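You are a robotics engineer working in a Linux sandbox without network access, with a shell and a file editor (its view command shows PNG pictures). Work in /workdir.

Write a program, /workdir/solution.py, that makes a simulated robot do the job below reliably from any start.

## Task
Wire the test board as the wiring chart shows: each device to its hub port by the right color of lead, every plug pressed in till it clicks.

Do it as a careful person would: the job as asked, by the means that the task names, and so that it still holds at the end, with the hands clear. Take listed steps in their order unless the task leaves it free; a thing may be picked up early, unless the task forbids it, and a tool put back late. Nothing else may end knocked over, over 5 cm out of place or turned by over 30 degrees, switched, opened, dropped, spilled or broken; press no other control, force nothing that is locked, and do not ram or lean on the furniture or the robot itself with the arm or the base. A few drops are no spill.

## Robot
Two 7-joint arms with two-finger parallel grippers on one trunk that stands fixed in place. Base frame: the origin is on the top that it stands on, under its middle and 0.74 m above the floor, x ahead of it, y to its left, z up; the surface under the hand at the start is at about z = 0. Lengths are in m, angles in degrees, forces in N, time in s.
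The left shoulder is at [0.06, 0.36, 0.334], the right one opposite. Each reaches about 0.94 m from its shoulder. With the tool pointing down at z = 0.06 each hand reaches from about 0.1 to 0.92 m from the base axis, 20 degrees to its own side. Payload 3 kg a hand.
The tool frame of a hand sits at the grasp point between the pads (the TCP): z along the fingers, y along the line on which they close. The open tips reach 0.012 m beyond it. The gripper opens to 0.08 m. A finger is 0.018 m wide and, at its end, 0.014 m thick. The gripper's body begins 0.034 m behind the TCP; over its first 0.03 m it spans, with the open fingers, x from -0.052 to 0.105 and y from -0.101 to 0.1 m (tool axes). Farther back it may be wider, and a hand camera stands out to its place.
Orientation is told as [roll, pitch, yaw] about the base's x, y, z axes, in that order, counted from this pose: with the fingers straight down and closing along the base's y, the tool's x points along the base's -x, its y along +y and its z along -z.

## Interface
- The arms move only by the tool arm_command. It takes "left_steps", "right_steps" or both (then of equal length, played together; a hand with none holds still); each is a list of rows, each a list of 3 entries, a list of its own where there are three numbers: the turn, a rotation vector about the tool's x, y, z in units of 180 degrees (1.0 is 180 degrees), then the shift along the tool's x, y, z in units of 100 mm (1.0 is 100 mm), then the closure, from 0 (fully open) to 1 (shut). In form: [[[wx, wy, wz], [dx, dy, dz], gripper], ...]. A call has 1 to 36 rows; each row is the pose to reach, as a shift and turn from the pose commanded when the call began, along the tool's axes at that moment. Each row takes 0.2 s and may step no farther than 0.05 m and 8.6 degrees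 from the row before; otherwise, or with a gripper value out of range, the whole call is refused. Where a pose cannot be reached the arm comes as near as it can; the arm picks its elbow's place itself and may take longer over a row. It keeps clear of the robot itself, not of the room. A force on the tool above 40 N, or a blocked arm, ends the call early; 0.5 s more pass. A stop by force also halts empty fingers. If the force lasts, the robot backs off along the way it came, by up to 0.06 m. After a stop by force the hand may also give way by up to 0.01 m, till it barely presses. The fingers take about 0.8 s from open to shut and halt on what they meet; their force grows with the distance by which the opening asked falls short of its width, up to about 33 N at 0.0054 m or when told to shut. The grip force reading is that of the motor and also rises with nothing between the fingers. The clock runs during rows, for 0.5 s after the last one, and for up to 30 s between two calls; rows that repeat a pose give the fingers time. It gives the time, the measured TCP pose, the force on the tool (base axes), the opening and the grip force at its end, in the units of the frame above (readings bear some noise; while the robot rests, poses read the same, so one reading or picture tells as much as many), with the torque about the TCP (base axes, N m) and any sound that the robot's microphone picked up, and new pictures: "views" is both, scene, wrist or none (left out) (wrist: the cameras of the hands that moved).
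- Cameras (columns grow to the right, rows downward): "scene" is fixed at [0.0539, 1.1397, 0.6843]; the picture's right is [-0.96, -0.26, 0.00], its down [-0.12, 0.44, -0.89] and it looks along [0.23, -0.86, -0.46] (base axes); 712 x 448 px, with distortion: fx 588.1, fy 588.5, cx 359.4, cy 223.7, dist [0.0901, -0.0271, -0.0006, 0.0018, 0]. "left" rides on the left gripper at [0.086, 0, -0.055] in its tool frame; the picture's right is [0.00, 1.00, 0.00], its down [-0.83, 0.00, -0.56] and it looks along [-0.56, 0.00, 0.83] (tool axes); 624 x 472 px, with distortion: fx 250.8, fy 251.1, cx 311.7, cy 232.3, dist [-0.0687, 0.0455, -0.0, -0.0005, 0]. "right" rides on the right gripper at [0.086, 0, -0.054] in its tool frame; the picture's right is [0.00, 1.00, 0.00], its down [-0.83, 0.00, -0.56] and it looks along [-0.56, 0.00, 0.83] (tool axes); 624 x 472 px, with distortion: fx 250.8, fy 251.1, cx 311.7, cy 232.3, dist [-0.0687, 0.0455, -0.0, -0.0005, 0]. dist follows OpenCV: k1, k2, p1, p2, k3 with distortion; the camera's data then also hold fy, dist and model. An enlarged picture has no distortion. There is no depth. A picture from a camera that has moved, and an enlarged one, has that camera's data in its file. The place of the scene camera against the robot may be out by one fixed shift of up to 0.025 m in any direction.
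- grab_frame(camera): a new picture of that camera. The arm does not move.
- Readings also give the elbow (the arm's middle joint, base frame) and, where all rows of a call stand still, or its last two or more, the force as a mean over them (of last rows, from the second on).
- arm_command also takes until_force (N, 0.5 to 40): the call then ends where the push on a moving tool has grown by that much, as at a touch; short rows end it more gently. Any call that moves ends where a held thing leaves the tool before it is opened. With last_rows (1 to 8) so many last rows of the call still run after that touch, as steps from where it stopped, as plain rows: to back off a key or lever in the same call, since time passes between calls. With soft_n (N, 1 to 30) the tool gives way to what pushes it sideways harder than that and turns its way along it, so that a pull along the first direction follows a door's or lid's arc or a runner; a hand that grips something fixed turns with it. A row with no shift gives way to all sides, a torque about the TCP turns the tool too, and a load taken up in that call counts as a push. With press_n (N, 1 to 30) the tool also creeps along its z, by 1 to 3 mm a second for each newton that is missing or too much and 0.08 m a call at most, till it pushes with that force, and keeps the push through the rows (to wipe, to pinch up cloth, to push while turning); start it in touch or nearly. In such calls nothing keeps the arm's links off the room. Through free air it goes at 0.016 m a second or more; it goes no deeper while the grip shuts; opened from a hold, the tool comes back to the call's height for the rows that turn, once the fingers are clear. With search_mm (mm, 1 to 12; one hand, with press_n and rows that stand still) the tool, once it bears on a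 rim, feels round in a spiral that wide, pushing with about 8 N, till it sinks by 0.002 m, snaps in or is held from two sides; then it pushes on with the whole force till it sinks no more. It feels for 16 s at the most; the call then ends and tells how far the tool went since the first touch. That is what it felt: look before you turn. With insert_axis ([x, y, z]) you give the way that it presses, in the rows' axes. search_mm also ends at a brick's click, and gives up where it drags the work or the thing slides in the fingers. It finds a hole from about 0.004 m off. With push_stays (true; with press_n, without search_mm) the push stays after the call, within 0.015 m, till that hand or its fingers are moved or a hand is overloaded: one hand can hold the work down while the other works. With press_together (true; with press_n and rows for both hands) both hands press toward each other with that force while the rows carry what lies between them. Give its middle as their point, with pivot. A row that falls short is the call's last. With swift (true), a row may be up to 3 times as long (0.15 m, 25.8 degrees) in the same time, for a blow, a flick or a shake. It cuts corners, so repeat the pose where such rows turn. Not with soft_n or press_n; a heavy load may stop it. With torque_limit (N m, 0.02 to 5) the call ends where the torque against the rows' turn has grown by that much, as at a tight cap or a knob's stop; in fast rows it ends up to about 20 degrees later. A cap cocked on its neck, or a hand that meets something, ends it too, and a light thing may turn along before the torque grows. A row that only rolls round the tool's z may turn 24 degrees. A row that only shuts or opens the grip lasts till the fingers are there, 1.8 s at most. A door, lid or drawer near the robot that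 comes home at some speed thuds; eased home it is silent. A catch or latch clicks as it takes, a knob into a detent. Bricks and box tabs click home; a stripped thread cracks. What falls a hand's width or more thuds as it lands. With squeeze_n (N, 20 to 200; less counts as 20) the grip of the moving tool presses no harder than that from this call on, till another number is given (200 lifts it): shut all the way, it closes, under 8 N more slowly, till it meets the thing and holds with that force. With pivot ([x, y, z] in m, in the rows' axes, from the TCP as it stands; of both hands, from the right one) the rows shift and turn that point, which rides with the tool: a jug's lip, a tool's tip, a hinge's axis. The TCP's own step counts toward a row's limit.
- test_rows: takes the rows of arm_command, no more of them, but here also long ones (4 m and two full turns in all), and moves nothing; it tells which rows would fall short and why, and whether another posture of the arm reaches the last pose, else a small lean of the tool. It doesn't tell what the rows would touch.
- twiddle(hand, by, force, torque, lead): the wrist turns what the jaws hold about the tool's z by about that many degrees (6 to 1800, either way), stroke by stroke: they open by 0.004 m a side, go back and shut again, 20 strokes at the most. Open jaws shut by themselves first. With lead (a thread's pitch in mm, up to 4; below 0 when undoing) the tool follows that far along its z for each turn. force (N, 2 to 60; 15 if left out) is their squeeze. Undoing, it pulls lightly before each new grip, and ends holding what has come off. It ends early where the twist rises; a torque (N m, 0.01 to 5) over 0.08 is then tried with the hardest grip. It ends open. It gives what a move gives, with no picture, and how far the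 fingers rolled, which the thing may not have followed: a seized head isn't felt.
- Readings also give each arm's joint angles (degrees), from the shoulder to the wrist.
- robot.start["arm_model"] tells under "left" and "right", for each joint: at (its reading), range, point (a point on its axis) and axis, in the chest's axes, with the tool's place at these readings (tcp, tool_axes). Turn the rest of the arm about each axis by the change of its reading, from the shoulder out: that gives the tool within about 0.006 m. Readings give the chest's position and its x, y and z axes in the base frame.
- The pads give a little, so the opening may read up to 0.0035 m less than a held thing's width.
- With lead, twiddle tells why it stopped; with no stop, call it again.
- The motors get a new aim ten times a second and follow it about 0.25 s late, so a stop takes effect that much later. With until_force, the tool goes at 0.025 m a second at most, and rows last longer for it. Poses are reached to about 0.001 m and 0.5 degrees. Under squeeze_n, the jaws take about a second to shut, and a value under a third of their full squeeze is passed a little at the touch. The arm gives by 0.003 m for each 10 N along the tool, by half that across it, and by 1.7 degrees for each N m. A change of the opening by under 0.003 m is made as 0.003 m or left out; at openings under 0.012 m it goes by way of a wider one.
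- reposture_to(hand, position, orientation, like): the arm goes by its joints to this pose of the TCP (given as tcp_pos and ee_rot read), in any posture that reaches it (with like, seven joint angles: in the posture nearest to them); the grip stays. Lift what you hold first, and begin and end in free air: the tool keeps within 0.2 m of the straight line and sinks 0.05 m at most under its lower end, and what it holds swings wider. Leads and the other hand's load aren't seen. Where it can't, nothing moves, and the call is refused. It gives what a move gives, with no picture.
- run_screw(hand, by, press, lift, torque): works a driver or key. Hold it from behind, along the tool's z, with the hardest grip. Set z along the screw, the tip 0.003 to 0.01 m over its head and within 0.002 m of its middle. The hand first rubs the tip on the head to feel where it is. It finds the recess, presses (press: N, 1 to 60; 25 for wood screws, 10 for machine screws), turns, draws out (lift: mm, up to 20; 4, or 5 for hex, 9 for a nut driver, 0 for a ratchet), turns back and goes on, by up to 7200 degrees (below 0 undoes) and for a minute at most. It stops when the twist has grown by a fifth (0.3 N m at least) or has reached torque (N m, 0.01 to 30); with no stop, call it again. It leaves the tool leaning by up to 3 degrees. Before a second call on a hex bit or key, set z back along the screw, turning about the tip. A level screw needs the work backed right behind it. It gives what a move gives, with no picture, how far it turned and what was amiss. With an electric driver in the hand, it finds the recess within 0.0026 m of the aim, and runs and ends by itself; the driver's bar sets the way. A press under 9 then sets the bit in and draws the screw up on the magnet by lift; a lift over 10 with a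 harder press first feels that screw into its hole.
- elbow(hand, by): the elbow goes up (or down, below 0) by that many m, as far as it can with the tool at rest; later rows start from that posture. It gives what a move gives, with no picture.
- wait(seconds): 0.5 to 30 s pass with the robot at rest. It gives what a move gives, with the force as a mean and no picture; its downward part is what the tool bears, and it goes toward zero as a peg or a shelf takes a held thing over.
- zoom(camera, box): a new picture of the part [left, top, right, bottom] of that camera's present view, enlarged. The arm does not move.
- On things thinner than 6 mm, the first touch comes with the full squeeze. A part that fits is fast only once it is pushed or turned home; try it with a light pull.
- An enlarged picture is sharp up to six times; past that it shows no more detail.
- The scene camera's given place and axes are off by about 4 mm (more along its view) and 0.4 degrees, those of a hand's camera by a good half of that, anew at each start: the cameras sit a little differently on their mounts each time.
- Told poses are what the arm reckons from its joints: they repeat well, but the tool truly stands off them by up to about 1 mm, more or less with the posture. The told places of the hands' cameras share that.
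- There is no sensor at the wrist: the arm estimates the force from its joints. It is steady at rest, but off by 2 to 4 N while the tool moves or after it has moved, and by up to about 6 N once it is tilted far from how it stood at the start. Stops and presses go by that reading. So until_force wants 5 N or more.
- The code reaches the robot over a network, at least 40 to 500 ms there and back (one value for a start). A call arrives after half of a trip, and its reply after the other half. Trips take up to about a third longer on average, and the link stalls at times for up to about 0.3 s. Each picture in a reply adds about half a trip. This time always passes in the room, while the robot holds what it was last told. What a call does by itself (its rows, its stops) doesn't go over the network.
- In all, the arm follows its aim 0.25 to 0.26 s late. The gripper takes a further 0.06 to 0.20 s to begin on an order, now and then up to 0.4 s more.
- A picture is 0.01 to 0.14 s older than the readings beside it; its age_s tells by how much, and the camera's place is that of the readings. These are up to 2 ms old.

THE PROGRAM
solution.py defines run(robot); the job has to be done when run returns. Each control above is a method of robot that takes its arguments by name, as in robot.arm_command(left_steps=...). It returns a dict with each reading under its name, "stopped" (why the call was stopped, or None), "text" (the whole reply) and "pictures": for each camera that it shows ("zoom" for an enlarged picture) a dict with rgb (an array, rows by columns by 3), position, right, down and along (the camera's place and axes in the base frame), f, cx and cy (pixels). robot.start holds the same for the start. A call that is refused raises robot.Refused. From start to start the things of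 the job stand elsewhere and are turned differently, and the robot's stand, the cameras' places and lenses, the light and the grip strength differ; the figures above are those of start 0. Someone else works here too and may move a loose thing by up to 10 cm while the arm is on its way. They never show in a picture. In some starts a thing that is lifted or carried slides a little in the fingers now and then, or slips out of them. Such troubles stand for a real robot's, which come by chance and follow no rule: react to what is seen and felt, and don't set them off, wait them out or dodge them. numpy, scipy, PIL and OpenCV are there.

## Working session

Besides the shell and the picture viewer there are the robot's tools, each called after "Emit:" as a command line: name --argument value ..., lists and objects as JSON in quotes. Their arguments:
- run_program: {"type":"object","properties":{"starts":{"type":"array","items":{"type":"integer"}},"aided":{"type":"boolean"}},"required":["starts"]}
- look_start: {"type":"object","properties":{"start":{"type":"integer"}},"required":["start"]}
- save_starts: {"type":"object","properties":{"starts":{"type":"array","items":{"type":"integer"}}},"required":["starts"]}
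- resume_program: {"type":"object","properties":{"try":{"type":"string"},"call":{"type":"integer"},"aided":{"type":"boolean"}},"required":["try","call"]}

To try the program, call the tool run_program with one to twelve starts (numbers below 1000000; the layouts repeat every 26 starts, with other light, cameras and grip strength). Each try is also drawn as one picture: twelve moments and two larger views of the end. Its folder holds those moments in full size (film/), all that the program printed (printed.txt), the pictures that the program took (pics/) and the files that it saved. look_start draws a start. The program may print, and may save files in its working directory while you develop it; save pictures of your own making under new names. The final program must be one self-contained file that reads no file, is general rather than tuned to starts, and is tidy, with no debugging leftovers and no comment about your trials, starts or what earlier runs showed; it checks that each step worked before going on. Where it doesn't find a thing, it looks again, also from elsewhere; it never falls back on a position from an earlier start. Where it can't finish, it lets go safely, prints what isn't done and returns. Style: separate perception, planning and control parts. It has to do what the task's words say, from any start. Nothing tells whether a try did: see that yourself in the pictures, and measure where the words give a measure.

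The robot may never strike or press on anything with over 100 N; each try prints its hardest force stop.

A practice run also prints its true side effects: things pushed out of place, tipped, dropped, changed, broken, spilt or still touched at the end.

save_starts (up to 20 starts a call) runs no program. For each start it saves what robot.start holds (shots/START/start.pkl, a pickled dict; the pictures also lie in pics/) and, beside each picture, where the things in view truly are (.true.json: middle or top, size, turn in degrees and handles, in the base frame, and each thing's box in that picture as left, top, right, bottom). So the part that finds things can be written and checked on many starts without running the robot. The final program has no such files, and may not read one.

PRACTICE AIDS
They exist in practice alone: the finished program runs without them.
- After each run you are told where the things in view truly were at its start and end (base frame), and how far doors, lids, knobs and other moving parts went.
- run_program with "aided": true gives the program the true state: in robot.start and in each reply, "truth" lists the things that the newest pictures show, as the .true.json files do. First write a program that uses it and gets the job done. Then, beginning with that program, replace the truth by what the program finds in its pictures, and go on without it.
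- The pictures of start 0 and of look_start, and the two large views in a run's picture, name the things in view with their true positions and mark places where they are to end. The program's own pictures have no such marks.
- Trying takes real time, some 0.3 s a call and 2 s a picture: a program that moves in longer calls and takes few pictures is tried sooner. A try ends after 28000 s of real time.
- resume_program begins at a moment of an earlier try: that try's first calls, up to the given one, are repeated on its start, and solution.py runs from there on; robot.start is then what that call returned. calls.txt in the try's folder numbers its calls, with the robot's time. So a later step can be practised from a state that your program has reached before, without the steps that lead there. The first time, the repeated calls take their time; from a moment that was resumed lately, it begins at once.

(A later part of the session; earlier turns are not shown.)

```bash
cd /workdir; sed -n 330,600p src/f_control.py; cat dev/hooks.py dev/lay.py dev/summ.py dev/build.py dev/main_full.py
```

```text
            lifts = self.planner.lifts(hand, self.rig.joints(hand), load)
            if not lifts:
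                raise Trouble(f"there is no room to lift the {self.wire.colour} lead")
            self.travel(hand, lifts[0].joints, Load(load.plug))

    def hand_over(self, giver):
        """Pass a plug that is held by its nut to the other hand, which takes it from behind."""
        taker = OTHER[giver]
        self.rig.set_fingers(taker, WIDE)
        self.park(taker)
        self.lift(giver)
        pairs = self.planner.handovers(giver, self.rig.joints(giver), self.load(giver))
        if not pairs:
            raise Trouble(f"the hands cannot meet with the {self.wire.colour} plug")
        giving, taking = pairs[0]
        self.travel(giver, giving.joints)
        self.travel(taker, taking.ready)
        self.measure_held(giver, self.look(taker))
        plug = self.held[giver].placed(self.rig.pose(giver))
        pose = taking_pose(plug, self.rig.pose(giver))
        if not is_held_by_nut(self.held[giver]) or angle_between(pose[:3, 2], taking.pose[:3, 2]) > 15:
            raise Trouble(f"the {self.wire.colour} plug has slid in the {giver} hand")
        self.move_straight(taker, backed_off(pose, 0.045))
        self.move_straight(taker, pose, stride=0.01, until_force=10)
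        self.grip(taker, plug, BODY_GRIP)
        self.let_go(giver, WIDE, 0.08)
        self.measure_held(taker, self.look(giver))

    def watch_hanging(self, hand, pose):
        """The pose for taking a hanging plug, from looks at it till it has all but ceased to swing."""
        nuts = []
        for pause in (0.5, 0.9, 0.6, 1.2, 0.75, 1.05, 0.5, 0.9, 0.6, 1.2):
            self.rig.wait(pause)
            pictures = {side: self.picture(side, data) for side, data in self.rig.snapshots().items() if side in HANDS}
            self.check_grips()
            plug = find_hanging_plug(pictures[hand], pictures[OTHER[hand]], self.wire.colour, pose[:3, 3], pose[:3, 2])
            if plug is not None:
                dev_plug(self, "hanging", self.wire.colour, plug, pose)  # DEV
                nuts = nuts[-2:] + [plug.at(NUT_GRIP)]
            if len(nuts) == 3 and np.ptp(nuts @ pose[:3, :3], axis=0) @ [0, 0.4, 1] < 0.011:
                break
        if not nuts:
            raise Trouble(f"the hanging {self.wire.colour} plug is not to be seen")
        return pose_of(pose[:3, :3], np.mean(nuts, axis=0) - 0.002 * pose[:3, 2])

    def catch(self, escort):
        """Hold the lead out, and take its hanging plug by the nut with the other hand."""
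        hand, holder, pose = escort.catching.hand, escort.end.hand, escort.catching.pose
        self.rig.set_fingers(hand, OPEN)
        self.park(hand)
        self.lift(holder)
        self.travel(holder, escort.path[0])
        self.travel(hand, escort.catching.ready)
        for calming in (12, 6, 10):
            self.move_straight(hand, backed_off(pose, 0.045))
            self.rig.wait(calming)
            self.check_grips()
            pose = self.watch_hanging(hand, pose)
            self.move_straight(hand, pose, stride=0.015)
            self.rig.set_fingers(hand, 0.0)
            if self.rig.holds(hand, 0.01):
                self.held[hand] = Plug(NUT_GRIP * SIDEWAYS + 0.002 * UP, SIDEWAYS)
                self.measure_held(hand)
                if is_held_by_nut(self.held[hand]) and abs(self.held[hand].at(NUT_GRIP)[2] - 0.002) < 0.007:
                    return
            self.held.pop(hand, None)
            self.rig.set_fingers(hand, OPEN)
        raise Trouble(f"the {hand} hand cannot catch the hanging {self.wire.colour} plug")

    def swap(self, hand):
        """Leave a hanging lead to the other hand, which takes it by the nut of its lower plug."""
        escort = self.planner.swap(hand, self.held[hand])
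        if escort is None:
            raise Trouble(f"the {self.wire.colour} lead cannot be passed on")
        self.catch(escort)
        self.follow(hand, [*escort.path[1:], escort.end.joints])
        self.held.pop(hand)
        self.rig.set_fingers(hand, OPEN)
        self.move_straight(hand, shifted(self.rig.pose(hand), 0.05 * (UP - unit(flat(escort.catching.pose[:3, 3] - escort.end.pose[:3, 3])))))

    def lay_down(self, hand):
        self.park(OTHER[hand])
        self.lift(hand)
        load = self.load(hand)
        layings = self.planner.layings(hand, load)
        if not layings:
            raise Trouble(f"there is no room to lay the {self.wire.colour} plug down")
        self.travel(hand, layings[0].ready, Load(load.plug, anchor=load.anchor))
        self.move_straight(hand, layings[0].pose, stride=0.01, until_force=9)
        self.let_go(hand, WIDE, PICK_STANDOFF)

    def aim(self, hand, hole, side):
        """Bring the pin right over the hole.  Returns the tool's pose for the seated plug, and a picture."""
        seat = Plug(self.boards[hand].holes[hole] - PIN_LENGTH * UP, -UP)
        for _ in range(3):
            before = self.held[hand]
            self.move_straight(hand, shifted(pose_for(before, seat, side), (PIN_LENGTH + 0.022) * UP))
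            picture = self.measure_held(hand)
            if not is_held_upright(self.held[hand]):
                raise Trouble(f"the {self.wire.colour} plug has slid in the {hand} hand")
            if np.linalg.norm(self.held[hand].tip - before.tip) < 0.004:
                break
        return pose_for(self.held[hand], seat, side), picture

    def clear_hole(self, hand, hole, seat, cable):
        """Push a cable off a socket with the pin of the held plug."""
        sweep = self.planner.sweep(hand, self.rig.joints(hand), hole, seat, self.held[hand], cable)
        dev_note("sweep", sweep)  # DEV
        if sweep is None:
            return
        start, end = (shifted(seat, shift + PIN_LENGTH * UP) for shift in sweep)
        self.move_straight(hand, shifted(start, 0.022 * UP))
        self.rig.line(hand, shifted(start, -0.003 * UP), stride=0.003, until_force=5)
        level = np.clip(self.rig.pose(hand)[2, 3] - start[2, 3], -0.0005, 0.001) + 0.0012
        dev_note("level", self.rig.pose(hand)[2, 3] - start[2, 3])  # DEV
        self.rig.line(hand, shifted(start, level * UP))
        self.rig.line(hand, shifted(end, level * UP), stride=0.003, until_force=10)
        self.move_straight(hand, shifted(seat, (PIN_LENGTH + 0.005) * UP))

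    def press_in(self, hand, seat):
        """Feel for the hole and press the plug home.  Tells whether it clicked."""
        def height():
            return self.rig.pose(hand)[2, 3] - seat[2, 3]

        def clicked():
            return any(sound in str(self.rig.state["heard"]) for sound in ("snap", "click"))

        self.move_straight(hand, shifted(seat, (PIN_LENGTH + 0.005) * UP))
        self.rig.line(hand, shifted(seat, -0.002 * UP), stride=0.003, until_force=6)
        dev_note("touch", height())  # DEV
        if not clicked() and height() > 0.008:
            self.rig.stay(hand, 3, press_n=15, search_mm=5, insert_axis=(-seat[2, :3]).tolist())
            dev_note("searched", height(), self.rig.pose(hand)[:3, 3] - seat[:3, 3])  # DEV
        for depth in (0.006, 0.009):
            if clicked() or height() > 0.008:
                break
            self.rig.line(hand, shifted(self.rig.pose(hand), -(height() + depth) * UP), stride=0.003)
            dev_note("pressed", height(), self.rig.state[hand + "_force"], self.rig.state.get("heard"))  # DEV
        return clicked()

    def insert(self, insertion, hole):
        hand = insertion.hand
        for _ in range(4):
            seat, picture = self.aim(hand, hole, insertion.pose[:3, 0])
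            cable = cable_at_hole(picture, self.bench, hole, self.wire.colour, self.held[hand].placed(self.rig.pose(hand)))
            dev_note("cable", len(cable), np.linalg.norm(cable, axis=1).min() if len(cable) else None)  # DEV
            if np.sum(np.linalg.norm(cable, axis=1) < PLUG_RADIUS) > 5:
                self.clear_hole(hand, hole, seat, cable)
            if self.press_in(hand, seat):
                self.bench.seated[hole] = self.wire.colour
                self.let_go(hand, NARROW, 0.1)
                return
            self.move_straight(hand, shifted(self.rig.pose(hand), 0.025 * UP))
        raise Trouble(f"the {self.wire.colour} plug does not click in")

    def plug_in(self, hand, hole, plan):
        """Put an upright plug into its hole, by an escort or by a plain insertion."""
        if isinstance(plan, Escort):
            self.catch(plan)
            self.follow(hand, plan.path[1:])
            self.insert(plan.end, hole)
        else:
            self.park(OTHER[hand])
            self.travel(hand, plan.ready)
            self.insert(plan, hole)

    # ---- the whole job ---------------------------------------------------------------

    def wiring(self, hand, wire, held=UPRIGHT):
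        return self.planner.wiring(hand, self.open_holes(wire), self.seated_hole(wire), held)

    def fetch(self):
        """Pick up the plug that is cheapest to go on with; a lead that is begun comes first."""
        wires = [wire for wire in self.wires if self.open_holes(wire)]
        lost = [wire.colour for wire in wires if self.missing(wire.colour)]
        if lost:
            self.find_leads(lost)
        options = []
        for wire in wires:
            wiring = {hand: self.wiring(hand, wire)[0] for hand in HANDS}
            onward = {hand: min(wiring[OTHER[hand]], SWAP_COST + wiring[hand]) for hand in HANDS}
            extra = 2 * self.bench.holes_at_risk(wire, wires) - 20 * (self.seated_hole(wire) is not None)
            for hand, plug, any_way in product(HANDS, self.bench.loose[wire.colour], (False, True)):
                for grasp in self.planner.grasps(hand, wire.colour, plug, any_way)[:1]:
                    tries = sum(picker == hand and np.linalg.norm(spot - plug.middle) < 0.02 for picker, spot in self.picks)
                    cost = grasp.cost + extra + 4 * tries + (SWAP_COST + onward[OTHER[hand]] if any_way else onward[hand])
                    options.append((cost, wire, grasp, plug, any_way))
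        dev_note("fetch", ['%.1f %s %s %s %d' % (s[0], s[1].colour, s[2].hand, s[3].middle[:2].round(3), s[4]) for s in sorted(options, key=lambda s: s[0])[:4]])  # DEV
        if not options:
            raise Trouble("no plug can be picked up")
        _, self.wire, grasp, plug, any_way = min(options, key=lambda option: option[0])
        self.pick(grasp, plug, any_way)

    def advance(self):
        """Take the next step, going by what the hands hold."""
        dev_step(self)  # DEV
        if not self.held:
            return self.fetch()
        (hand, held), = self.held.items()
        if is_held_upright(held) and self.failures < 2:
            _, hole, plan = self.wiring(hand, self.wire, held)
            if plan is not None:
                return self.plug_in(hand, hole, plan)
        elif is_held_by_nut(held) and self.failures < 2:
            cost = self.wiring(OTHER[hand], self.wire)[0]
            if cost < np.inf and cost <= SWAP_COST + self.wiring(hand, self.wire)[0]:
                return self.hand_over(hand)
        return self.swap(hand) if self.load(hand).hanging and self.failures < 3 else self.lay_down(hand)

    def recover(self):
        """After a step that went wrong, get the hands clear, with one of them at most holding a plug."""
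        self.held = {hand: plug for hand, plug in self.held.items() if self.rig.holds(hand)}
        for hand in self.held:
            pose = self.rig.pose(hand)
            if pose[2, 3] < 0.1:
                self.rig.line(hand, shifted(pose, (0.13 - pose[2, 3]) * UP))
        if len(self.held) == 2:
            holder, catcher = self.held
            pose = self.rig.pose(holder)
            self.rig.line(holder, shifted(pose, max(self.rig.pose(catcher)[2, 3] + 0.22 - pose[2, 3], 0) * UP))
            del self.held[catcher]
        for hand in HANDS:
            if hand not in self.held:
                if self.rig.closure[hand] == 1:
                    self.rig.set_fingers(hand, NARROW if self.rig.pose(hand)[2, 3] < 0.1 else WIDE)
                pose = self.planner.retreat(hand, self.rig.joints(hand), self.rig.joints(OTHER[hand]))
                if pose is not None:
                    self.rig.line(hand, pose)
        if self.wire is not None and not self.held:
            self.bench.loose[self.wire.colour] = []

    def wire_up(self):
        for _ in range(MOST_STEPS):
            if not any(self.open_holes(wire) for wire in self.wires):
                return
            try:
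                self.advance()
                self.failures = 0
            except Trouble as trouble:
                print("Setback:", trouble)
                dev_note("SETBACK", trouble)  # DEV
                self.failures += 1
                self.recover()
                if self.failures >= MOST_FAILURES:
                    raise
        raise Trouble("too many attempts")


def run(robot):
    job = Job(robot)
    try:
        dev_main(job)  # DEV
        job.survey()
        job.wire_up()
        for hand in HANDS:
            job.park(hand)
        dev_final(job)  # DEV
    except Trouble as trouble:
        print("Not done:", trouble)
    dev_end(job)  # DEV


import pickle, time as _time, os, json
np.set_printoptions(precision=4, suppress=True, linewidth=200)
DEV = dict(n=0, pics=[], truth=[], t0=_time.process_time(), log=open('log.txt', 'w'), job=None)
def dev_log(*a):
    print(*a, file=DEV['log'], flush=True)
def dev_note(*a):
    dev_log('   ', *[round(x, 4) if isinstance(x, float) else x for x in a])
def dev_call(rig, control, arguments):
    DEV['n'] += 1
    s = rig.state
    if 'truth' in s and s.get('pictures'):
        t = s['truth']; DEV['truth'] = t['things'] if isinstance(t, dict) else t
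    if control in ('wait', 'grab_frame', 'zoom') or 'views' in arguments: return
    h = arguments.get('hand') or ('left' if 'left_steps' in arguments else 'right')
    extra = [l for l in s['text'].split('\n') if l.strip() and not l.startswith(('left_', 'right_', 'chest', 'time', 'left joints', 'right joints'))]
    opts = {k: v for k, v in arguments.items() if k in ('until_force', 'press_n', 'search_mm')}
    dev_log(DEV['n'], 't%.0f' % s['time'], control[:3], h[0], s[h + '_tcp_pos'], [round(v) for v in s[h + '_joint angles']], 'F', s[h + '_force'], 'gap', s[h + '_finger_gap'], opts or '', str(s['stopped'] or '')[:60], ' '.join(extra)[:120])
def dev_picture(job, hand, blockers, data):
    k = len(DEV['pics'])
    cv2.imwrite('p%03d.png' % k, data['rgb'][:, :, ::-1])
    DEV['pics'].append(dict(data={a: b for a, b in data.items() if a != 'rgb'}, hand=hand, gains=job.gains[hand], mount=job.mounts[hand], pose=job.rig.pose(hand), blockers=blockers, truth=DEV['truth'], call=DEV['n']))
    dev_log('    pic', k, hand, 'call', DEV['n'])
def dev_plug(job, tag, colour, plug, pose=None):
    txt = ''
    ts = [t for t in DEV['truth'] if t['name'] == colour + ' plug']
    if ts:
        t = min(ts, key=lambda t: np.linalg.norm(t['centre'] - plug.at(0.0265)))
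        txt = 'err %s tilt %s/%.1f' % (((plug.at(0.0265) - t['centre']) * 1000).round(1), t.get('tilt'), angle_between(plug.axis, -UP))
    p = plug if pose is None else plug.seen_from(pose)
    dev_log('   ', tag, colour, 'm%.2f' % plug.match, 'tip', (p.tip * 1000).round(1), 'axis', p.axis.round(3), txt)
def dev_dump(job, name):
    b = job.bench
    pickle.dump(dict(board=(b.board.pose[:3, 3], b.board.yaw), chart=b.chart.pose, bins=b.bins, seated=dict(b.seated), cables=dict(b.cables),
        loose={c: [(p.tip, p.axis, p.match) for p in v] for c, v in b.loose.items()}, wires=[(w.colour, w.device, w.port) for w in job.wires],
        gains=job.gains, mounts=job.mounts, boards={h: (x.pose[:3, 3], x.yaw) for h, x in job.boards.items()}, closure=dict(job.rig.closure), held={h: (p.tip, p.axis) for h, p in job.held.items()}, wire=job.wire and job.wire.colour, failures=job.failures,
        start={k: v for k, v in DEV['start'].items() if k != 'pictures'}), open(name, 'wb'))
def dev_end(job):
    pickle.dump(DEV['pics'], open('pics.pkl', 'wb'))
    try: dev_dump(job, 'bench.pkl')
    except Exception as e: dev_log('no dump', e)
    print('calls', DEV['n'], 'pics', len(DEV['pics']), 'cpu %.0f' % (_time.process_time() - DEV['t0']), 'seated', len(job.bench.seated))
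def dev_load(job, path):
    D = pickle.load(open(path, 'rb')); b = job.bench
    DEV['start'] = D['start']
    b.board = Board(*D['board']); b.chart = Chart(0, 0, 0); b.chart.pose = D['chart']; b.bins = D['bins']; b.seated = D['seated']; b.cables = D['cables']
    b.loose = {c: [Plug(*p) for p in v] for c, v in D['loose'].items()}
    job.wires = [Wire(*w) for w in D['wires']]; job.gains = D['gains']; job.mounts = D['mounts']; job.boards = {h: Board(*v) for h, v in D['boards'].items()}
    job.rig.closure = D['closure']; job.held = {h: Plug(*p) for h, p in D.get('held', {}).items()}
    job.wire = next((w for w in job.wires if w.colour == D.get('wire')), None); job.failures = D.get('failures', 0)
def dev_step(job):
    dev_dump(job, 'step%03d.pkl' % DEV['n']); pickle.dump(DEV['pics'], open('pics.pkl', 'wb'))
    dev_log('STEP call', DEV['n'], 't%.0f' % job.rig.state['time'], job.wire and job.wire.colour, {h: ((p.tip * 1000).round(1), p.axis.round(2)) for h, p in job.held.items()}, job.bench.seated)
def dev_final(job):
    job.overview('right', -0.05, 0.25); job.park('right')
_run = run
def run(robot):
    if 'arm_model' not in robot.start:
        robot.start = {**pickle.load(open('/workdir/shots/0/start.pkl', 'rb')), **robot.start}
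    _run(robot)
import sys,pickle,json,time,glob
exec(''.join(open(f).read() for f in sorted(glob.glob('/workdir/src/[a-e]_*.py'))))
np.set_printoptions(precision=3,suppress=True,linewidth=170)
def layout(i):
    s=pickle.load(open(f'/workdir/shots/{i}/start.pkl','rb'))
    T=[]
    for c in ('scene','left','right'):
        for t in json.load(open(f'/workdir/shots/{i}/pics/000_{c}.true.json'))['things']:
            if not any(u['name']==t['name'] and u.get('centre')==t.get('centre') for u in T): T.append(t)
    return s,T
def rundir(prefix): return sorted(glob.glob('/workdir/runs/'+prefix+'*'),key=lambda d:(d[:17],len(d)))[-1] if prefix!='last' else sorted(glob.glob('/workdir/runs/*'))[-1]
def load_pic(d,k):
    m=pickle.load(open(d+'/pics.pkl','rb'))[k]; data=dict(m['data'],rgb=cv2.imread(d+'/p%03d.png'%k)[:,:,::-1])
    p=Picture(data,m['gains'],m['mount'],m['blockers']); p.meta=m; return p
def load_bench(d,name='bench.pkl'):
    D=pickle.load(open(d+'/'+name,'rb')); b=Bench(); b.board=Board(*D['board']); b.chart=Chart(0,0,0); b.chart.pose=D['chart']; b.bins=D['bins']; b.seated=D['seated']; b.cables=D['cables']
    b.loose={c:[Plug(*p) for p in v] for c,v in D['loose'].items()}
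    return b,D
import sys,glob,re
for d in sorted(glob.glob('/workdir/runs/'+sys.argv[1]+'*'),key=lambda d:int(d.split('start')[-1])):
    out=[]; last=''
    for l in open(d+'/log.txt'):
        if l.startswith('STEP'):
            w=l.split(); last='%s@%s'%(w[4],w[2])
        if l.strip().startswith('fetch'): m=re.search(r"\['([^\[]*)\[[^\]]*\] (\d)",l); out.append('|'+(m.group(1).strip()+('*' if m.group(2)=='1' else '') if m else 'none'))
        if 'SETBACK' in l: out.append('!!(%s %s)'%(last,l.split('SETBACK')[1].strip()[:70]))
        if l.strip().startswith('sweep'): out.append('SW' if 'None' not in l else 'noSW')
        if 'heard: snap' in l: out.append('ok')
        if re.search(r'heard: (?!snap)',l): out.append('['+l.split('heard:')[1][:25].strip()+']')
    print(d.split('/')[-1],' '.join(out))
import sys, glob
src = ''.join(open(f).read() for f in sorted(glob.glob('/workdir/src/[a-z]_*.py')))
mode = sys.argv[1]
if mode == 'final':
    src = ''.join(l for l in src.splitlines(True) if not l.rstrip().endswith('# DEV'))
else:
    src += open('/workdir/dev/hooks.py').read() + open(f'/workdir/dev/main_{mode}.py').read()
compile(src, 'solution.py', 'exec')
open('/workdir/solution.py', 'w').write(src)
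print(len(src.splitlines()), 'lines')
def dev_main(job):
    DEV['start'] = job.rig.robot.start
```

```bash
cd /workdir; cat src/c_perception.py
```

```text
# ======================================================================================
# Perception
# ======================================================================================

class Picture:
    """A camera picture with its geometry.

    `mount` corrects the camera's told pose; `blockers` are balls that may block its view.
    """

    def __init__(self, data, gains=(1.0, 1.0, 1.0), mount=np.eye(4), blockers=np.zeros((0, 4))):
        self.blockers = blockers
        self.rgb = data["rgb"].astype(np.float32) * np.float32(gains)
        told = Rotation.from_matrix(np.column_stack([data["right"], data["down"], data["along"]]))
        self.told_pose = pose_of(told.as_matrix(), data["position"])
        self.pose = self.told_pose @ mount
        self.focal = np.array([data["f"], data.get("fy", data["f"])])
        self.centre = np.array([data["cx"], data["cy"]])
        self.distortion = np.array(data.get("dist", np.zeros(5)), float)
        self.size = np.array(self.rgb.shape[1::-1])

    @property
    def position(self):
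        return self.pose[:3, 3]

    def seen_from(self, frame):
        """The same picture, with the camera's pose given in another frame."""
        picture = copy(self)
        picture.pose = np.linalg.inv(frame) @ self.pose
        return picture

    def project(self, points, pose=None):
        local = unplace(self.pose if pose is None else pose, points)
        x, y = np.moveaxis(np.clip(local[..., :2] / np.maximum(local[..., 2:], 1e-3), -3, 3), -1, 0)
        k1, k2, p1, p2, k3 = self.distortion
        r2 = x * x + y * y
        radial = 1 + r2 * (k1 + r2 * (k2 + r2 * k3))
        return np.stack([x * radial + 2 * p1 * x * y + p2 * (r2 + 2 * x * x),
                         y * radial + 2 * p2 * x * y + p1 * (r2 + 2 * y * y)], -1) * self.focal + self.centre

    def shows(self, points, border=0):
        pixels = self.project(points)
        return np.all((pixels >= border) & (pixels <= self.size - 1 - border), axis=-1)

    def sees(self, points, border=15):
        """Whether points are in the picture, with nothing of the robot in front of them."""
        sight, centres = np.reshape(points, (-1, 3)) - self.position, self.blockers[:, :3] - self.position
        shares = np.clip(sight @ centres.T / np.sum(sight * sight, axis=1, keepdims=True), 0, 1)
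        misses = np.linalg.norm(shares[..., None] * sight[:, None] - centres, axis=-1)
        return self.shows(points, border) & np.all(misses > self.blockers[:, 3], axis=1)

    def undistorted(self, pixels):
        """Where the pixels' rays pass the plane one unit in front of the camera."""
        matrix = np.array([[self.focal[0], 0, self.centre[0]], [0, self.focal[1], self.centre[1]], [0, 0, 1]])
        return cv2.undistortPoints(np.reshape(pixels, (-1, 1, 2)).astype(float), matrix, self.distortion)[:, 0]

    def rays(self, pixels):
        ideal = self.undistorted(pixels)
        return unit(np.column_stack([ideal, np.ones(len(ideal))])) @ self.pose[:3, :3].T

    def on_level(self, pixels, height):
        rays = self.rays(pixels)
        return self.position + rays * ((height - self.position[2]) / np.minimum(rays[:, 2:], -1e-3))

    def sample(self, image, points):
        """What a per-pixel image holds at a two-dimensional array of points in space."""
        pixels = self.project(points).astype(np.float32)
        return cv2.remap(image, pixels, None, cv2.INTER_LINEAR, borderValue=0)

    def without(self, image, outlines, margin=2):
        """The image with the convex bodies around these point sets blanked out."""
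        image, (rows, columns) = image.copy(), np.nonzero(image)
        if len(rows) == 0:
            return image
        ideal, shares = self.undistorted(np.column_stack([columns, rows])), np.linspace(0, 1, 41)[:, None, None, None]
        for points in outlines:
            edges = unplace(self.pose, (shares * points[:, None] + (1 - shares) * points[None]).reshape(-1, 3))
            edges = edges[edges[:, 2] > 0.005]
            if len(np.unique(edges.round(4), axis=0)) > 2:
                hidden = depth_inside(convex_outline(edges[:, :2] / edges[:, 2:]), ideal) > -margin / self.focal[0]
                image[rows[hidden], columns[hidden]] = 0
        return image

    def tint(self, hue, tolerance=20, palest=0.12):
        """How strongly each pixel has this hue: its chroma, or 0 for another hue or for grey."""
        found, saturation, value = cv2.split(cv2.cvtColor(self.rgb, cv2.COLOR_RGB2HSV))
        off = np.abs((found - hue + 180) % 360 - 180)
        gate = np.clip((tolerance - off) / 5, 0, 1) * np.clip((saturation - palest) / (0.8 * palest), 0, 1)
        return (saturation * value * gate).astype(np.float32)

    def lead_tint(self, colour):
        warm = colour in ("red", "yellow")  # these lie close to the hues of the hub and of the room
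        if self.pose[2, 2] > 0.3:  # looking up into the lights, whose glare pales the colours
            return self.tint(LEAD_HUES[colour], 14 if warm else 33, 0.04)
        return self.tint(LEAD_HUES[colour], 14 if warm else 23)


def convex_outline(points):
    return points[cv2.convexHull(np.float32(points), returnPoints=False)[:, 0]]


def depth_inside(outline, points):
    """How far points of a plane lie inside a convex outline; negative outside."""
    edges = np.roll(outline, -1, axis=0) - outline
    inward = unit(edges[:, ::-1] * [-1, 1])
    return np.min(points @ inward.T - np.sum(outline * inward, axis=1), axis=1)


def level_grid(centre, half_size, step):
    """A level square of points; rows run along x and columns along y."""
    xs, ys = (np.arange(-round(half / step), round(half / step) + 1) * step for half in np.broadcast_to(half_size, 2))
    return np.stack(np.meshgrid(xs, ys, [0.0], indexing="ij"), -1)[:, :, 0] + centre


def blobs(mask, least_area):
    count, labels, stats, _ = cv2.connectedComponentsWithStats(mask.astype(np.uint8))
    return [labels == i for i in range(1, count) if stats[i, cv2.CC_STAT_AREA] >= least_area]


def opened(mask, width):
    disc = cv2.getStructuringElement(cv2.MORPH_ELLIPSE, (width, width))
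    return cv2.morphologyEx(mask.astype(np.uint8), cv2.MORPH_OPEN, disc)


def white_balance(picture):
    """Channel gains that make the bench top grey and give it a brightness of 80."""
    grid = level_grid([0.3, 0.0, 0.0], (0.2, 0.5), 0.01)
    colours = picture.sample(picture.rgb, grid)[picture.shows(grid, 2)]
    return 80 / np.maximum(np.median(colours, axis=0), 1)


def orange_bars(picture, height):
    """Long orange things, taken to lie at this height: middle, direction, length and width."""
    bars = []
    mask = cv2.morphologyEx(np.uint8(picture.tint(HUB_HUE, 12) > 70), cv2.MORPH_CLOSE, np.ones((5, 5)))
    for blob in blobs(opened(mask, 3), 150):
        outline = max(cv2.findContours(blob.astype(np.uint8), cv2.RETR_EXTERNAL, cv2.CHAIN_APPROX_NONE)[0], key=len)
        points = picture.on_level(outline, height)
        middle, (length, width), direction = cv2.minAreaRect(np.float32(points[:, :2] * 1000))
        if length < width:
            length, width, direction = width, length, direction + 90
        bars.append((np.append(np.array(middle) / 1000, height), direction, length / 1000, width / 1000))
    return bars


def find_board(picture):
    """The board's rough pose, from the orange hub and the teal sensor beside it."""
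    teal = picture.tint(SENSOR_HUE, 18)
    for middle, direction, length, width in orange_bars(picture, Board.FACE_HEIGHT):
        if abs(length - Board.HUB_SIZE[1]) > 0.03 or abs(width - Board.HUB_SIZE[0]) > 0.025:
            continue
        for yaw in (direction - 90, direction + 90):
            board = Board(middle + 0.0085 * heading(yaw), (yaw + 180) % 360 - 180)
            face = place(board.pose, level_grid([0.09, 0.0, 0.0], (0.03, 0.02), 0.004))
            if np.mean(picture.sample(teal, face) > 25) > 0.4:
                return board
    return None


def ring_response(picture, centre, reach, step):
    """How much like a socket's metal ring the picture looks, on a grid around centre."""
    rim = Board.RING_RADII[0] + 0.003
    radius = np.linalg.norm(level_grid(np.zeros(3), rim, step), axis=-1)
    grid = level_grid(centre, reach + rim, step)
    patch = picture.sample(picture.rgb, grid)
    response = 0
    for ring in Board.RING_RADII:
        offset = (radius - ring) / 0.0006
        kernel = offset * np.exp(-offset ** 2 / 2) / np.maximum(radius, step)
        kernel = np.where(kernel > 0, kernel / kernel[kernel > 0].sum(), -kernel / kernel[kernel < 0].sum())
        response = response + np.linalg.norm(cv2.filter2D(patch, -1, kernel.astype(np.float32)), axis=-1)
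    cut = len(radius) // 2
    return response[cut:-cut, cut:-cut], grid[cut:-cut, cut:-cut]


def find_rings(picture, board, reach=0.014):
    """The pixels of the sockets that the picture shows clearly, by their number on the board."""
    step, found = 0.0004, {}
    for hole, centre in enumerate(board.holes):
        if not picture.shows(centre, 20):
            continue
        response, grid = ring_response(picture, centre, reach, step)
        row, column = np.unravel_index(np.argmax(response), response.shape)
        if min(row, column) == 0 or max(row, column) == len(response) - 1 or response[row, column] < 60:
            continue
        point = grid[row, column].copy()
        for axis, (a, b, c) in enumerate((response[row - 1:row + 2, column], response[row, column - 1:column + 2])):
            point[axis] += step * (a - c) / (2 * (a - 2 * b + c) - 1e-9)
        found[hole] = picture.project(point)
    return found


def calibrate(sightings, board):
    """Fit the board's pose and one camera's mount to rings seen from several poses.

    Returns the board, the mount and the misses of the rings, in pixels.
    """
    def unpack(x):
        mount = pose_of(Rotation.from_rotvec(x[4:7]).as_matrix(), x[7:])
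        return Board(x[:3], np.degrees(x[3])), mount

    def misses(x):
        fitted, mount = unpack(x)
        return np.vstack([picture.project(fitted.holes[list(rings)], picture.told_pose @ mount) - list(rings.values())
                          for picture, rings in sightings])

    def residuals(x):
        errors = misses(x).ravel() / 0.4
        expected = np.r_[(x[2] - Board.FACE_HEIGHT) / 0.0005, x[4:7] / 0.004, x[7:] / 0.002]
        return np.r_[errors / (1 + (errors / 2) ** 2) ** 0.375, expected]

    start = np.r_[board.pose[:3, 3], np.radians(board.yaw), np.zeros(6)]
    x = least_squares(residuals, start, x_scale=0.001).x
    return (*unpack(x), np.linalg.norm(misses(x), axis=1))


def find_chart(picture):
    """The chart's pose, from the hub that is drawn on it."""
    (y0, z0), (y1, z1) = Chart.BAR
    orange = cv2.GaussianBlur(np.clip(picture.tint(HUB_HUE, 12) / 80, 0, 1), (0, 0), 1.0)
    face = np.stack(np.meshgrid(np.arange(y0 - 0.02, y1 + 0.02, 0.003), np.arange(z0 - 0.012, z1 + 0.012, 0.002)), -1)
    inside = np.all((face > [y0, z0]) & (face < [y1, z1]), axis=-1)

    def mismatch(x):
        return (picture.sample(orange, Chart(*x).on_face(face).reshape(*inside.shape, 3)) - inside).ravel()

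    for middle, direction, length, _ in orange_bars(picture, (z0 + z1) / 2):
        if abs(length - (y1 - y0)) > 0.04:
            continue
        yaw = direction + 90 if heading(direction + 90) @ (middle - picture.position) > 0 else direction - 90
        x = np.append((middle - Chart(0, 0, yaw).on_face([0, (z0 + z1) / 2])[0])[:2], yaw)
        for _ in range(8):
            steps = np.diag([0.001, 0.001, 0.3])
            slopes = np.column_stack([(mismatch(x + step) - mismatch(x - step)) / 2 for step in steps])
            x = x - steps @ np.clip(np.linalg.lstsq(slopes, mismatch(x), rcond=None)[0], -4, 4)
        if np.mean(mismatch(x) ** 2) < 0.2:
            return Chart(*x)
    return None


def read_chart(picture, chart):
    """The wires that the chart asks for: each colour has one dot on a device and one on a port."""
    spot = np.array(list(product((-0.002, 0.0, 0.002), repeat=2)))
    tints = [picture.lead_tint(colour) for colour in LEAD_HUES]
    places = []
    for dots in (Chart.DEVICE_DOTS, Chart.PORT_DOTS):
        points = np.array([chart.on_face(spot + dot) for dot in dots])
        strength = np.array([np.minimum(picture.sample(tint, points), 50).mean(axis=1) for tint in tints])
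        colours, chosen = linear_sum_assignment(-strength)
        if strength[colours, chosen].min() < 20:
            return None
        places.append(chosen)
    return [Wire(colour, int(device), int(port)) for colour, device, port in zip(LEAD_HUES, *places)]


def find_bins(picture, hidden):
    """Points on the rims of the parts bins: red things that are far bigger than a plug."""
    grid = level_grid([0.4, 0.0, 0.06], (0.4, 0.7), 0.002)
    red = picture.sample(picture.without(picture.lead_tint("red"), hidden), grid) > 40
    rims = np.vstack([np.zeros((0, 3))] + [grid[blob] for blob in blobs(opened(red, 5), 300)])
    return np.unique(np.round(rims / 0.02), axis=0) * 0.02


def plug_template(yaw, step):
    """A plug seen from above, for matching: coloured body and boot, none of it on nut and pin."""
    grid = level_grid(np.zeros(3), 0.034, step)
    behind, aside = BODY_MIDDLE - grid @ heading(yaw), np.abs(grid @ heading(yaw + 90))
    radius = np.interp(behind, [0.0195, 0.02, 0.0395, 0.043, 0.053, 0.062, 0.0625],
                       [-1, 0.007, 0.007, 0.0045, 0.003, 0.0015, -1])
    body = aside < radius
    around = (aside > np.maximum(radius, -0.003) + 0.002) & (aside < 0.014) & (behind > 0.008) & (behind < 0.056)
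    return ((body * 1.0 - around * 0.7) / body.sum()).astype(np.float32)


def spot_plugs(picture, tint, centre, half_size, height=PLUG_RADIUS):
    """Plug-shaped patches in a tint image, taken to lie level at this height; the best first."""
    step, reach = 0.001, 50
    grid = level_grid([centre[0], centre[1], height], np.add(half_size, reach * step), step)
    top = np.clip(picture.sample(tint, grid) / 45 - 0.3, 0, 1)
    yaws = np.arange(0, 360, 15)
    templates = [plug_template(yaw, step) for yaw in yaws]
    found = []
    for blob in blobs(opened(top > 0.6, 9), 60):
        cells = np.argwhere(blob)
        if len(cells) > 2500:
            continue
        window = tuple(slice(max(low - reach, 0), high + reach) for low, high in zip(cells.min(0), cells.max(0)))
        scores = np.array([cv2.filter2D(top[window], -1, template) for template in templates]) * blob[window]
        while scores.max() > 0.45:
            k, row, column = np.unravel_index(np.argmax(scores), scores.shape)
            middle = grid[window][row, column]
            found.append(Plug(middle + BODY_MIDDLE * heading(yaws[k]), heading(yaws[k]), float(scores.max())))
            scores[:, np.linalg.norm(grid[window] - middle, axis=-1) < 0.014] = 0
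    return sorted(found, key=lambda plug: -plug.match)


def plug_outlines(picture, plug):
    """The outline of each part of a plug in the picture, the farthest part first."""
    side = axes_from(plug.axis, picture.position - plug.middle + 1e-6)
    angles = np.linspace(0, 2 * np.pi, 16, endpoint=False)
    circle = np.column_stack([np.cos(angles), np.sin(angles)]) @ side[:, :2].T * 1.01
    camera = (plug.tip - picture.position) @ plug.axis
    outlines = []
    for front, back, front_radius, back_radius, coloured in sorted(
            PLUG_PARTS, key=lambda part: -max(part[0] - camera, camera - part[1])):
        pixels = picture.project(np.vstack([plug.at(front) + front_radius * circle, plug.at(back) + back_radius * circle]))
        outlines.append((convex_outline(pixels), coloured))
    return outlines


def plug_cover(picture, plug, pixels, blur):
    """The share of each pixel that the plug's coloured part would fill."""
    inside = np.full(len(pixels), -np.inf)
    for outline, coloured in plug_outlines(picture, plug):
        depth = depth_inside(outline, pixels)
        inside = np.maximum(inside, depth) if coloured else np.minimum(inside, -depth)
    return 0.5 + 0.5 * np.tanh(0.8 * inside / blur)


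def plug_evidence(picture, tint, plug, blur_width):
    """Pixels around a plug's expected place, how coloured they are, and the blur in pixels."""
    scale = picture.focal[0] / unplace(picture.pose, plug.middle)[2]
    blur, margin = max(blur_width * scale, 0.7), (0.003 + 2 * blur_width) * scale
    ends = picture.project(plug.at(np.array([0.014, 0.050])))
    pad = PLUG_RADIUS * scale * 1.3 + margin
    low, high = np.maximum(ends.min(0) - pad, 0), np.minimum(ends.max(0) + pad, picture.size - 1)
    stride = max(int(0.0007 * scale), 1)
    pixels = np.mgrid[int(low[0]):int(high[0]):stride, int(low[1]):int(high[1]):stride].reshape(2, -1).T
    if len(pixels) < 50:
        return None
    ahead = Plug(plug.tip + 0.002 * plug.axis, plug.axis)
    near = np.max([depth_inside(outline, pixels) for outline, _ in plug_outlines(picture, ahead)], axis=0) > -margin
    cable = unit(ends[1] - ends[0])
    pixels = pixels[near & ((pixels - ends[1]) @ cable < margin + PLUG_RADIUS * scale * abs(
        unit(plug.middle - picture.position) @ plug.axis))]
    inside = plug_cover(picture, plug, pixels, blur) > 0.6
    if inside.sum() < 10:
        return None
    level = max(np.percentile(tint[pixels[inside, 1], pixels[inside, 0]], 60), 20)
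    share = cv2.GaussianBlur(np.clip(tint / (0.7 * level), 0, 1), (0, 0), max(blur * blur - 0.5, 0.01) ** 0.5)
    return pixels, share[pixels[:, 1], pixels[:, 0]], blur


def fit_plug(views, guess, side, spread, anchor=None):
    """Fit a plug's pose to (picture, tint) pairs.

    The pose is expected to differ from `anchor` (or the guess) by about `spread`: shifts along
    `side`, across it and along the plug, then tilts toward `side` and across it.
    """
    anchor = anchor or guess
    frame = axes_from(anchor.axis, side)
    sizes = np.array([0.001, 0.001, 0.001, 3.0, 3.0])
    spread = np.asarray(spread, float) / sizes

    def plug_at(x):
        axis = unit(frame @ np.append(np.radians(x[3:] * sizes[3:]), 1))
        return Plug(anchor.middle + frame @ (x[:3] * sizes[:3]) + BODY_MIDDLE * axis, axis)

    def errors(x, evidence):
        plug = plug_at(x)
        return [plug_cover(picture, plug, pixels, blur) - share for picture, (pixels, share, blur) in evidence]

    lean = guess.axis @ frame
    x = np.r_[(guess.middle - anchor.middle) @ frame, np.degrees(lean[:2] / max(lean[2], 0.3))] / sizes
    for blur_width, rounds in ((0.002, 4), (0.001, 3), (0.0005, 4)):
        evidence = [(picture, plug_evidence(picture, tint, plug_at(x), blur_width)) for picture, tint in views]
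        if any(seen is None for _, seen in evidence):
            return Plug(guess.tip, guess.axis, 0.0)
        for _ in range(rounds):
            now = errors(x, evidence)
            weights = np.concatenate([np.sqrt(3000 / len(e) / (1 + (e / 0.35) ** 2)) for e in now])
            now = np.concatenate(now)
            slopes = np.column_stack([(np.concatenate(errors(x + 0.1 * e, evidence)) - now) / 0.1 for e in np.eye(5)])
            system = np.vstack([slopes * weights[:, None], np.diag(1 / spread), 0.3 * np.eye(5)])
            target = np.r_[now * weights, x / spread, np.zeros(5)]
            x = x - np.clip(np.linalg.lstsq(system, target, rcond=None)[0], -3, 3)
    plug = plug_at(x)
    overlaps = []
    for picture, (pixels, share, blur) in evidence:
        cover = plug_cover(picture, plug, pixels, blur)
        overlaps.append(np.minimum(cover, share).sum() / np.maximum(cover, share).sum())
    plug.match = float(min(overlaps))
    return plug


def cable_points(picture, tint, centre, half_size, plugs):
    """Places on the table where a lead of this tint lies, apart from the given plugs."""
    tint = picture.without(tint, [plug.outline() for plug in plugs])
    grid = level_grid([centre[0], centre[1], CABLE_RADIUS], half_size, 0.001)
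    points = grid[picture.sample(tint, grid) > 22]
    return flat(np.unique(np.round(points / 0.004), axis=0) * 0.004) + CABLE_RADIUS * UP


def between_pads(plug, grip):
    """A plug in tool axes, once the closing fingers have centred it at `grip` behind its tip."""
    axis = unit(plug.axis * [1, 0, 1])
    return Plug(plug.at(grip) * [1, 0, 1] + grip * axis, axis)


def fit_held_plug(pictures, colour, expected, tool):
    """Fit a plug between the pads: it may have slid and turned in the plane between them."""
    views = [(picture, picture.lead_tint(colour)) for picture in pictures]
    side = np.cross(tool[:3, 1], expected.axis)
    best = expected
    for pitch, slide in product((0, -25, 25), (0.0, -0.008, 0.008)):
        moved = pose_of(turn(tool[:3, 1], pitch), tool[:3, 3] + slide * expected.axis) @ pose_of(np.eye(3), -tool[:3, 3])
        plug = fit_plug(views, expected.placed(moved), side, (0.002, 0.0003, 0.002, 6, 0.5), expected)
        best = plug if best is expected or plug.match > best.match + 0.02 else best
        if best.match > 0.8:
            break
    if len(pictures) == 1:  # one picture tells little about the distance from the camera
        ray = unit(best.middle - pictures[0].position)
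        best = Plug(best.tip - ray * ((best.middle - expected.middle) @ ray), best.axis, best.match)
    return best


def find_hanging_plug(picture, from_above, colour, nut, facing):
    """A plug that hangs with its nut near this point, seen by a hand whose fingers point along `facing`.

    The picture from above, taken at the same moment, helps to tell its distance.
    """
    tint, wall = picture.lead_tint(colour), pose_of(axes_from(-facing, -UP), nut)
    strongest = picture.sample(cv2.blur(tint, (9, 9)), place(wall, level_grid(np.zeros(3), 0.05, 0.002))).max()
    expected, spread = Plug(nut - NUT_GRIP * UP, -UP), (0.02, 0.02, 0.02, 3, 8)
    fits = []
    for depth in (0.0, 0.025, -0.025):
        for spot in spot_plugs(picture.seen_from(wall), tint * max(85 / max(strongest, 20), 1), np.zeros(3), 0.06, depth)[:2]:
            if spot.axis[0] > 0.8:
                fits.append(fit_plug([(picture, tint)], spot.placed(wall), facing, spread, expected))
        if any(plug.match > 0.75 for plug in fits):
            break
    plug = max((plug for plug in fits if plug.match > 0.7), key=lambda plug: plug.match, default=None)
    if plug is None or from_above is None:
        return plug
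    second = from_above.lead_tint(colour)
    shifts = np.linspace(-0.02, 0.02, 21)[:, None] * unit(plug.middle - picture.position)
    shift = shifts[np.argmax(from_above.sample(cv2.GaussianBlur(second, (0, 0), 3), (plug.middle + shifts)[None]))]
    both = fit_plug([(picture, tint), (from_above, second)], Plug(plug.tip + shift, plug.axis), facing, spread, expected)
    return both if both.match > 0.55 else plug


def lead_image(bench, picture, colour):
    """The tint of a lead's colour, without the other things that have it too."""
    alike = {"red": (Board.KNOBS[0], Board.KNOBS[2]), "yellow": (Board.HUB, Board.DEVICES[0], Board.KNOBS[1], Board.KNOBS[3])}
    hidden = bench.board.outlines(alike.get(colour, ())) + [bench.chart.outline()]
    hidden += [bench.seated_plug(hole).outline() for hole in bench.seated if bench.seated[hole] == colour]
    return picture.without(picture.lead_tint(colour), hidden)


def resting_plug(bench, picture, plug):
    """The same patch of the picture, taken as a plug that lies on whatever is under it."""
    for height in (Board.FACE_HEIGHT, Board.FACE_HEIGHT + Board.PLATE[1][2], 0.0):
        middle = picture.on_level(picture.project(plug.middle), height + PLUG_RADIUS)[0]
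        if bench.height_under(middle) > height - 0.001:
            return Plug(middle + BODY_MIDDLE * plug.axis, plug.axis)


def note_leads(bench, picture, centre, half_size):
    """Bring what is known of the loose plugs and cables up to date, in a square around centre."""
    def out_of_sight(points):
        return ~picture.sees(points) | (np.abs(np.reshape(points, (-1, 3)) - centre)[:, :2].max(axis=1) > half_size)

    def is_new(plug, known):
        return all(np.linalg.norm(other.at(np.linspace(0, 0.07, 15)) - plug.middle, axis=1).min() > 0.011 for other in known)

    for colour in LEAD_HUES:
        count = 2 - list(bench.seated.values()).count(colour)
        if count == 0:
            continue
        tint, plugs = lead_image(bench, picture, colour), []
        for spot in spot_plugs(picture, tint, centre, half_size):
            if len(plugs) < count and spot.match > 0.55 and bench.has_room_for(spot.middle) and is_new(spot, plugs):
                plug = fit_plug([(picture, tint)], resting_plug(bench, picture, spot), UP, (0.0002, 0.01, 0.01, 0.5, 20))
                if plug.match > 0.62 and picture.sees(plug.middle)[0] and is_new(plug, plugs):
                    plugs.append(plug)
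        unseen = [plug for plug in bench.loose[colour] if out_of_sight(plug.middle)[0] and is_new(plug, plugs)]
        bench.loose[colour] = (plugs + unseen)[:count]
        cable = cable_points(picture, tint, centre, half_size, bench.loose[colour])
        bench.cables[colour] = np.vstack([cable[bench.has_room_for(cable)], bench.cables[colour][out_of_sight(bench.cables[colour])]])


def cable_at_hole(picture, bench, hole, colour, held):
    """Where cables seem to lie on a socket or beside it, counted from its middle."""
    grid = level_grid(bench.board.holes[hole] + CABLE_RADIUS * UP, 0.024, 0.001)
    plugs = [bench.seated_plug(seated).outline() for seated in bench.seated] + [held.outline()]
    points = [np.zeros((0, 3))]
    for seen in set(bench.seated.values()) | {colour}:
        if (seen, hole) != ("yellow", bench.board.device_hole(0)):  # that device is yellow itself
            points.append(grid[picture.sample(picture.without(picture.lead_tint(seen), plugs), grid) > 35])
    return flat(np.vstack(points) - bench.board.holes[hole])


def note_bins(bench, picture):
    rims = find_bins(picture, bench.board.outlines(Board.KNOBS) + [bench.chart.outline()])
    bench.bins = np.unique(np.vstack([bench.bins, rims]), axis=0)
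```

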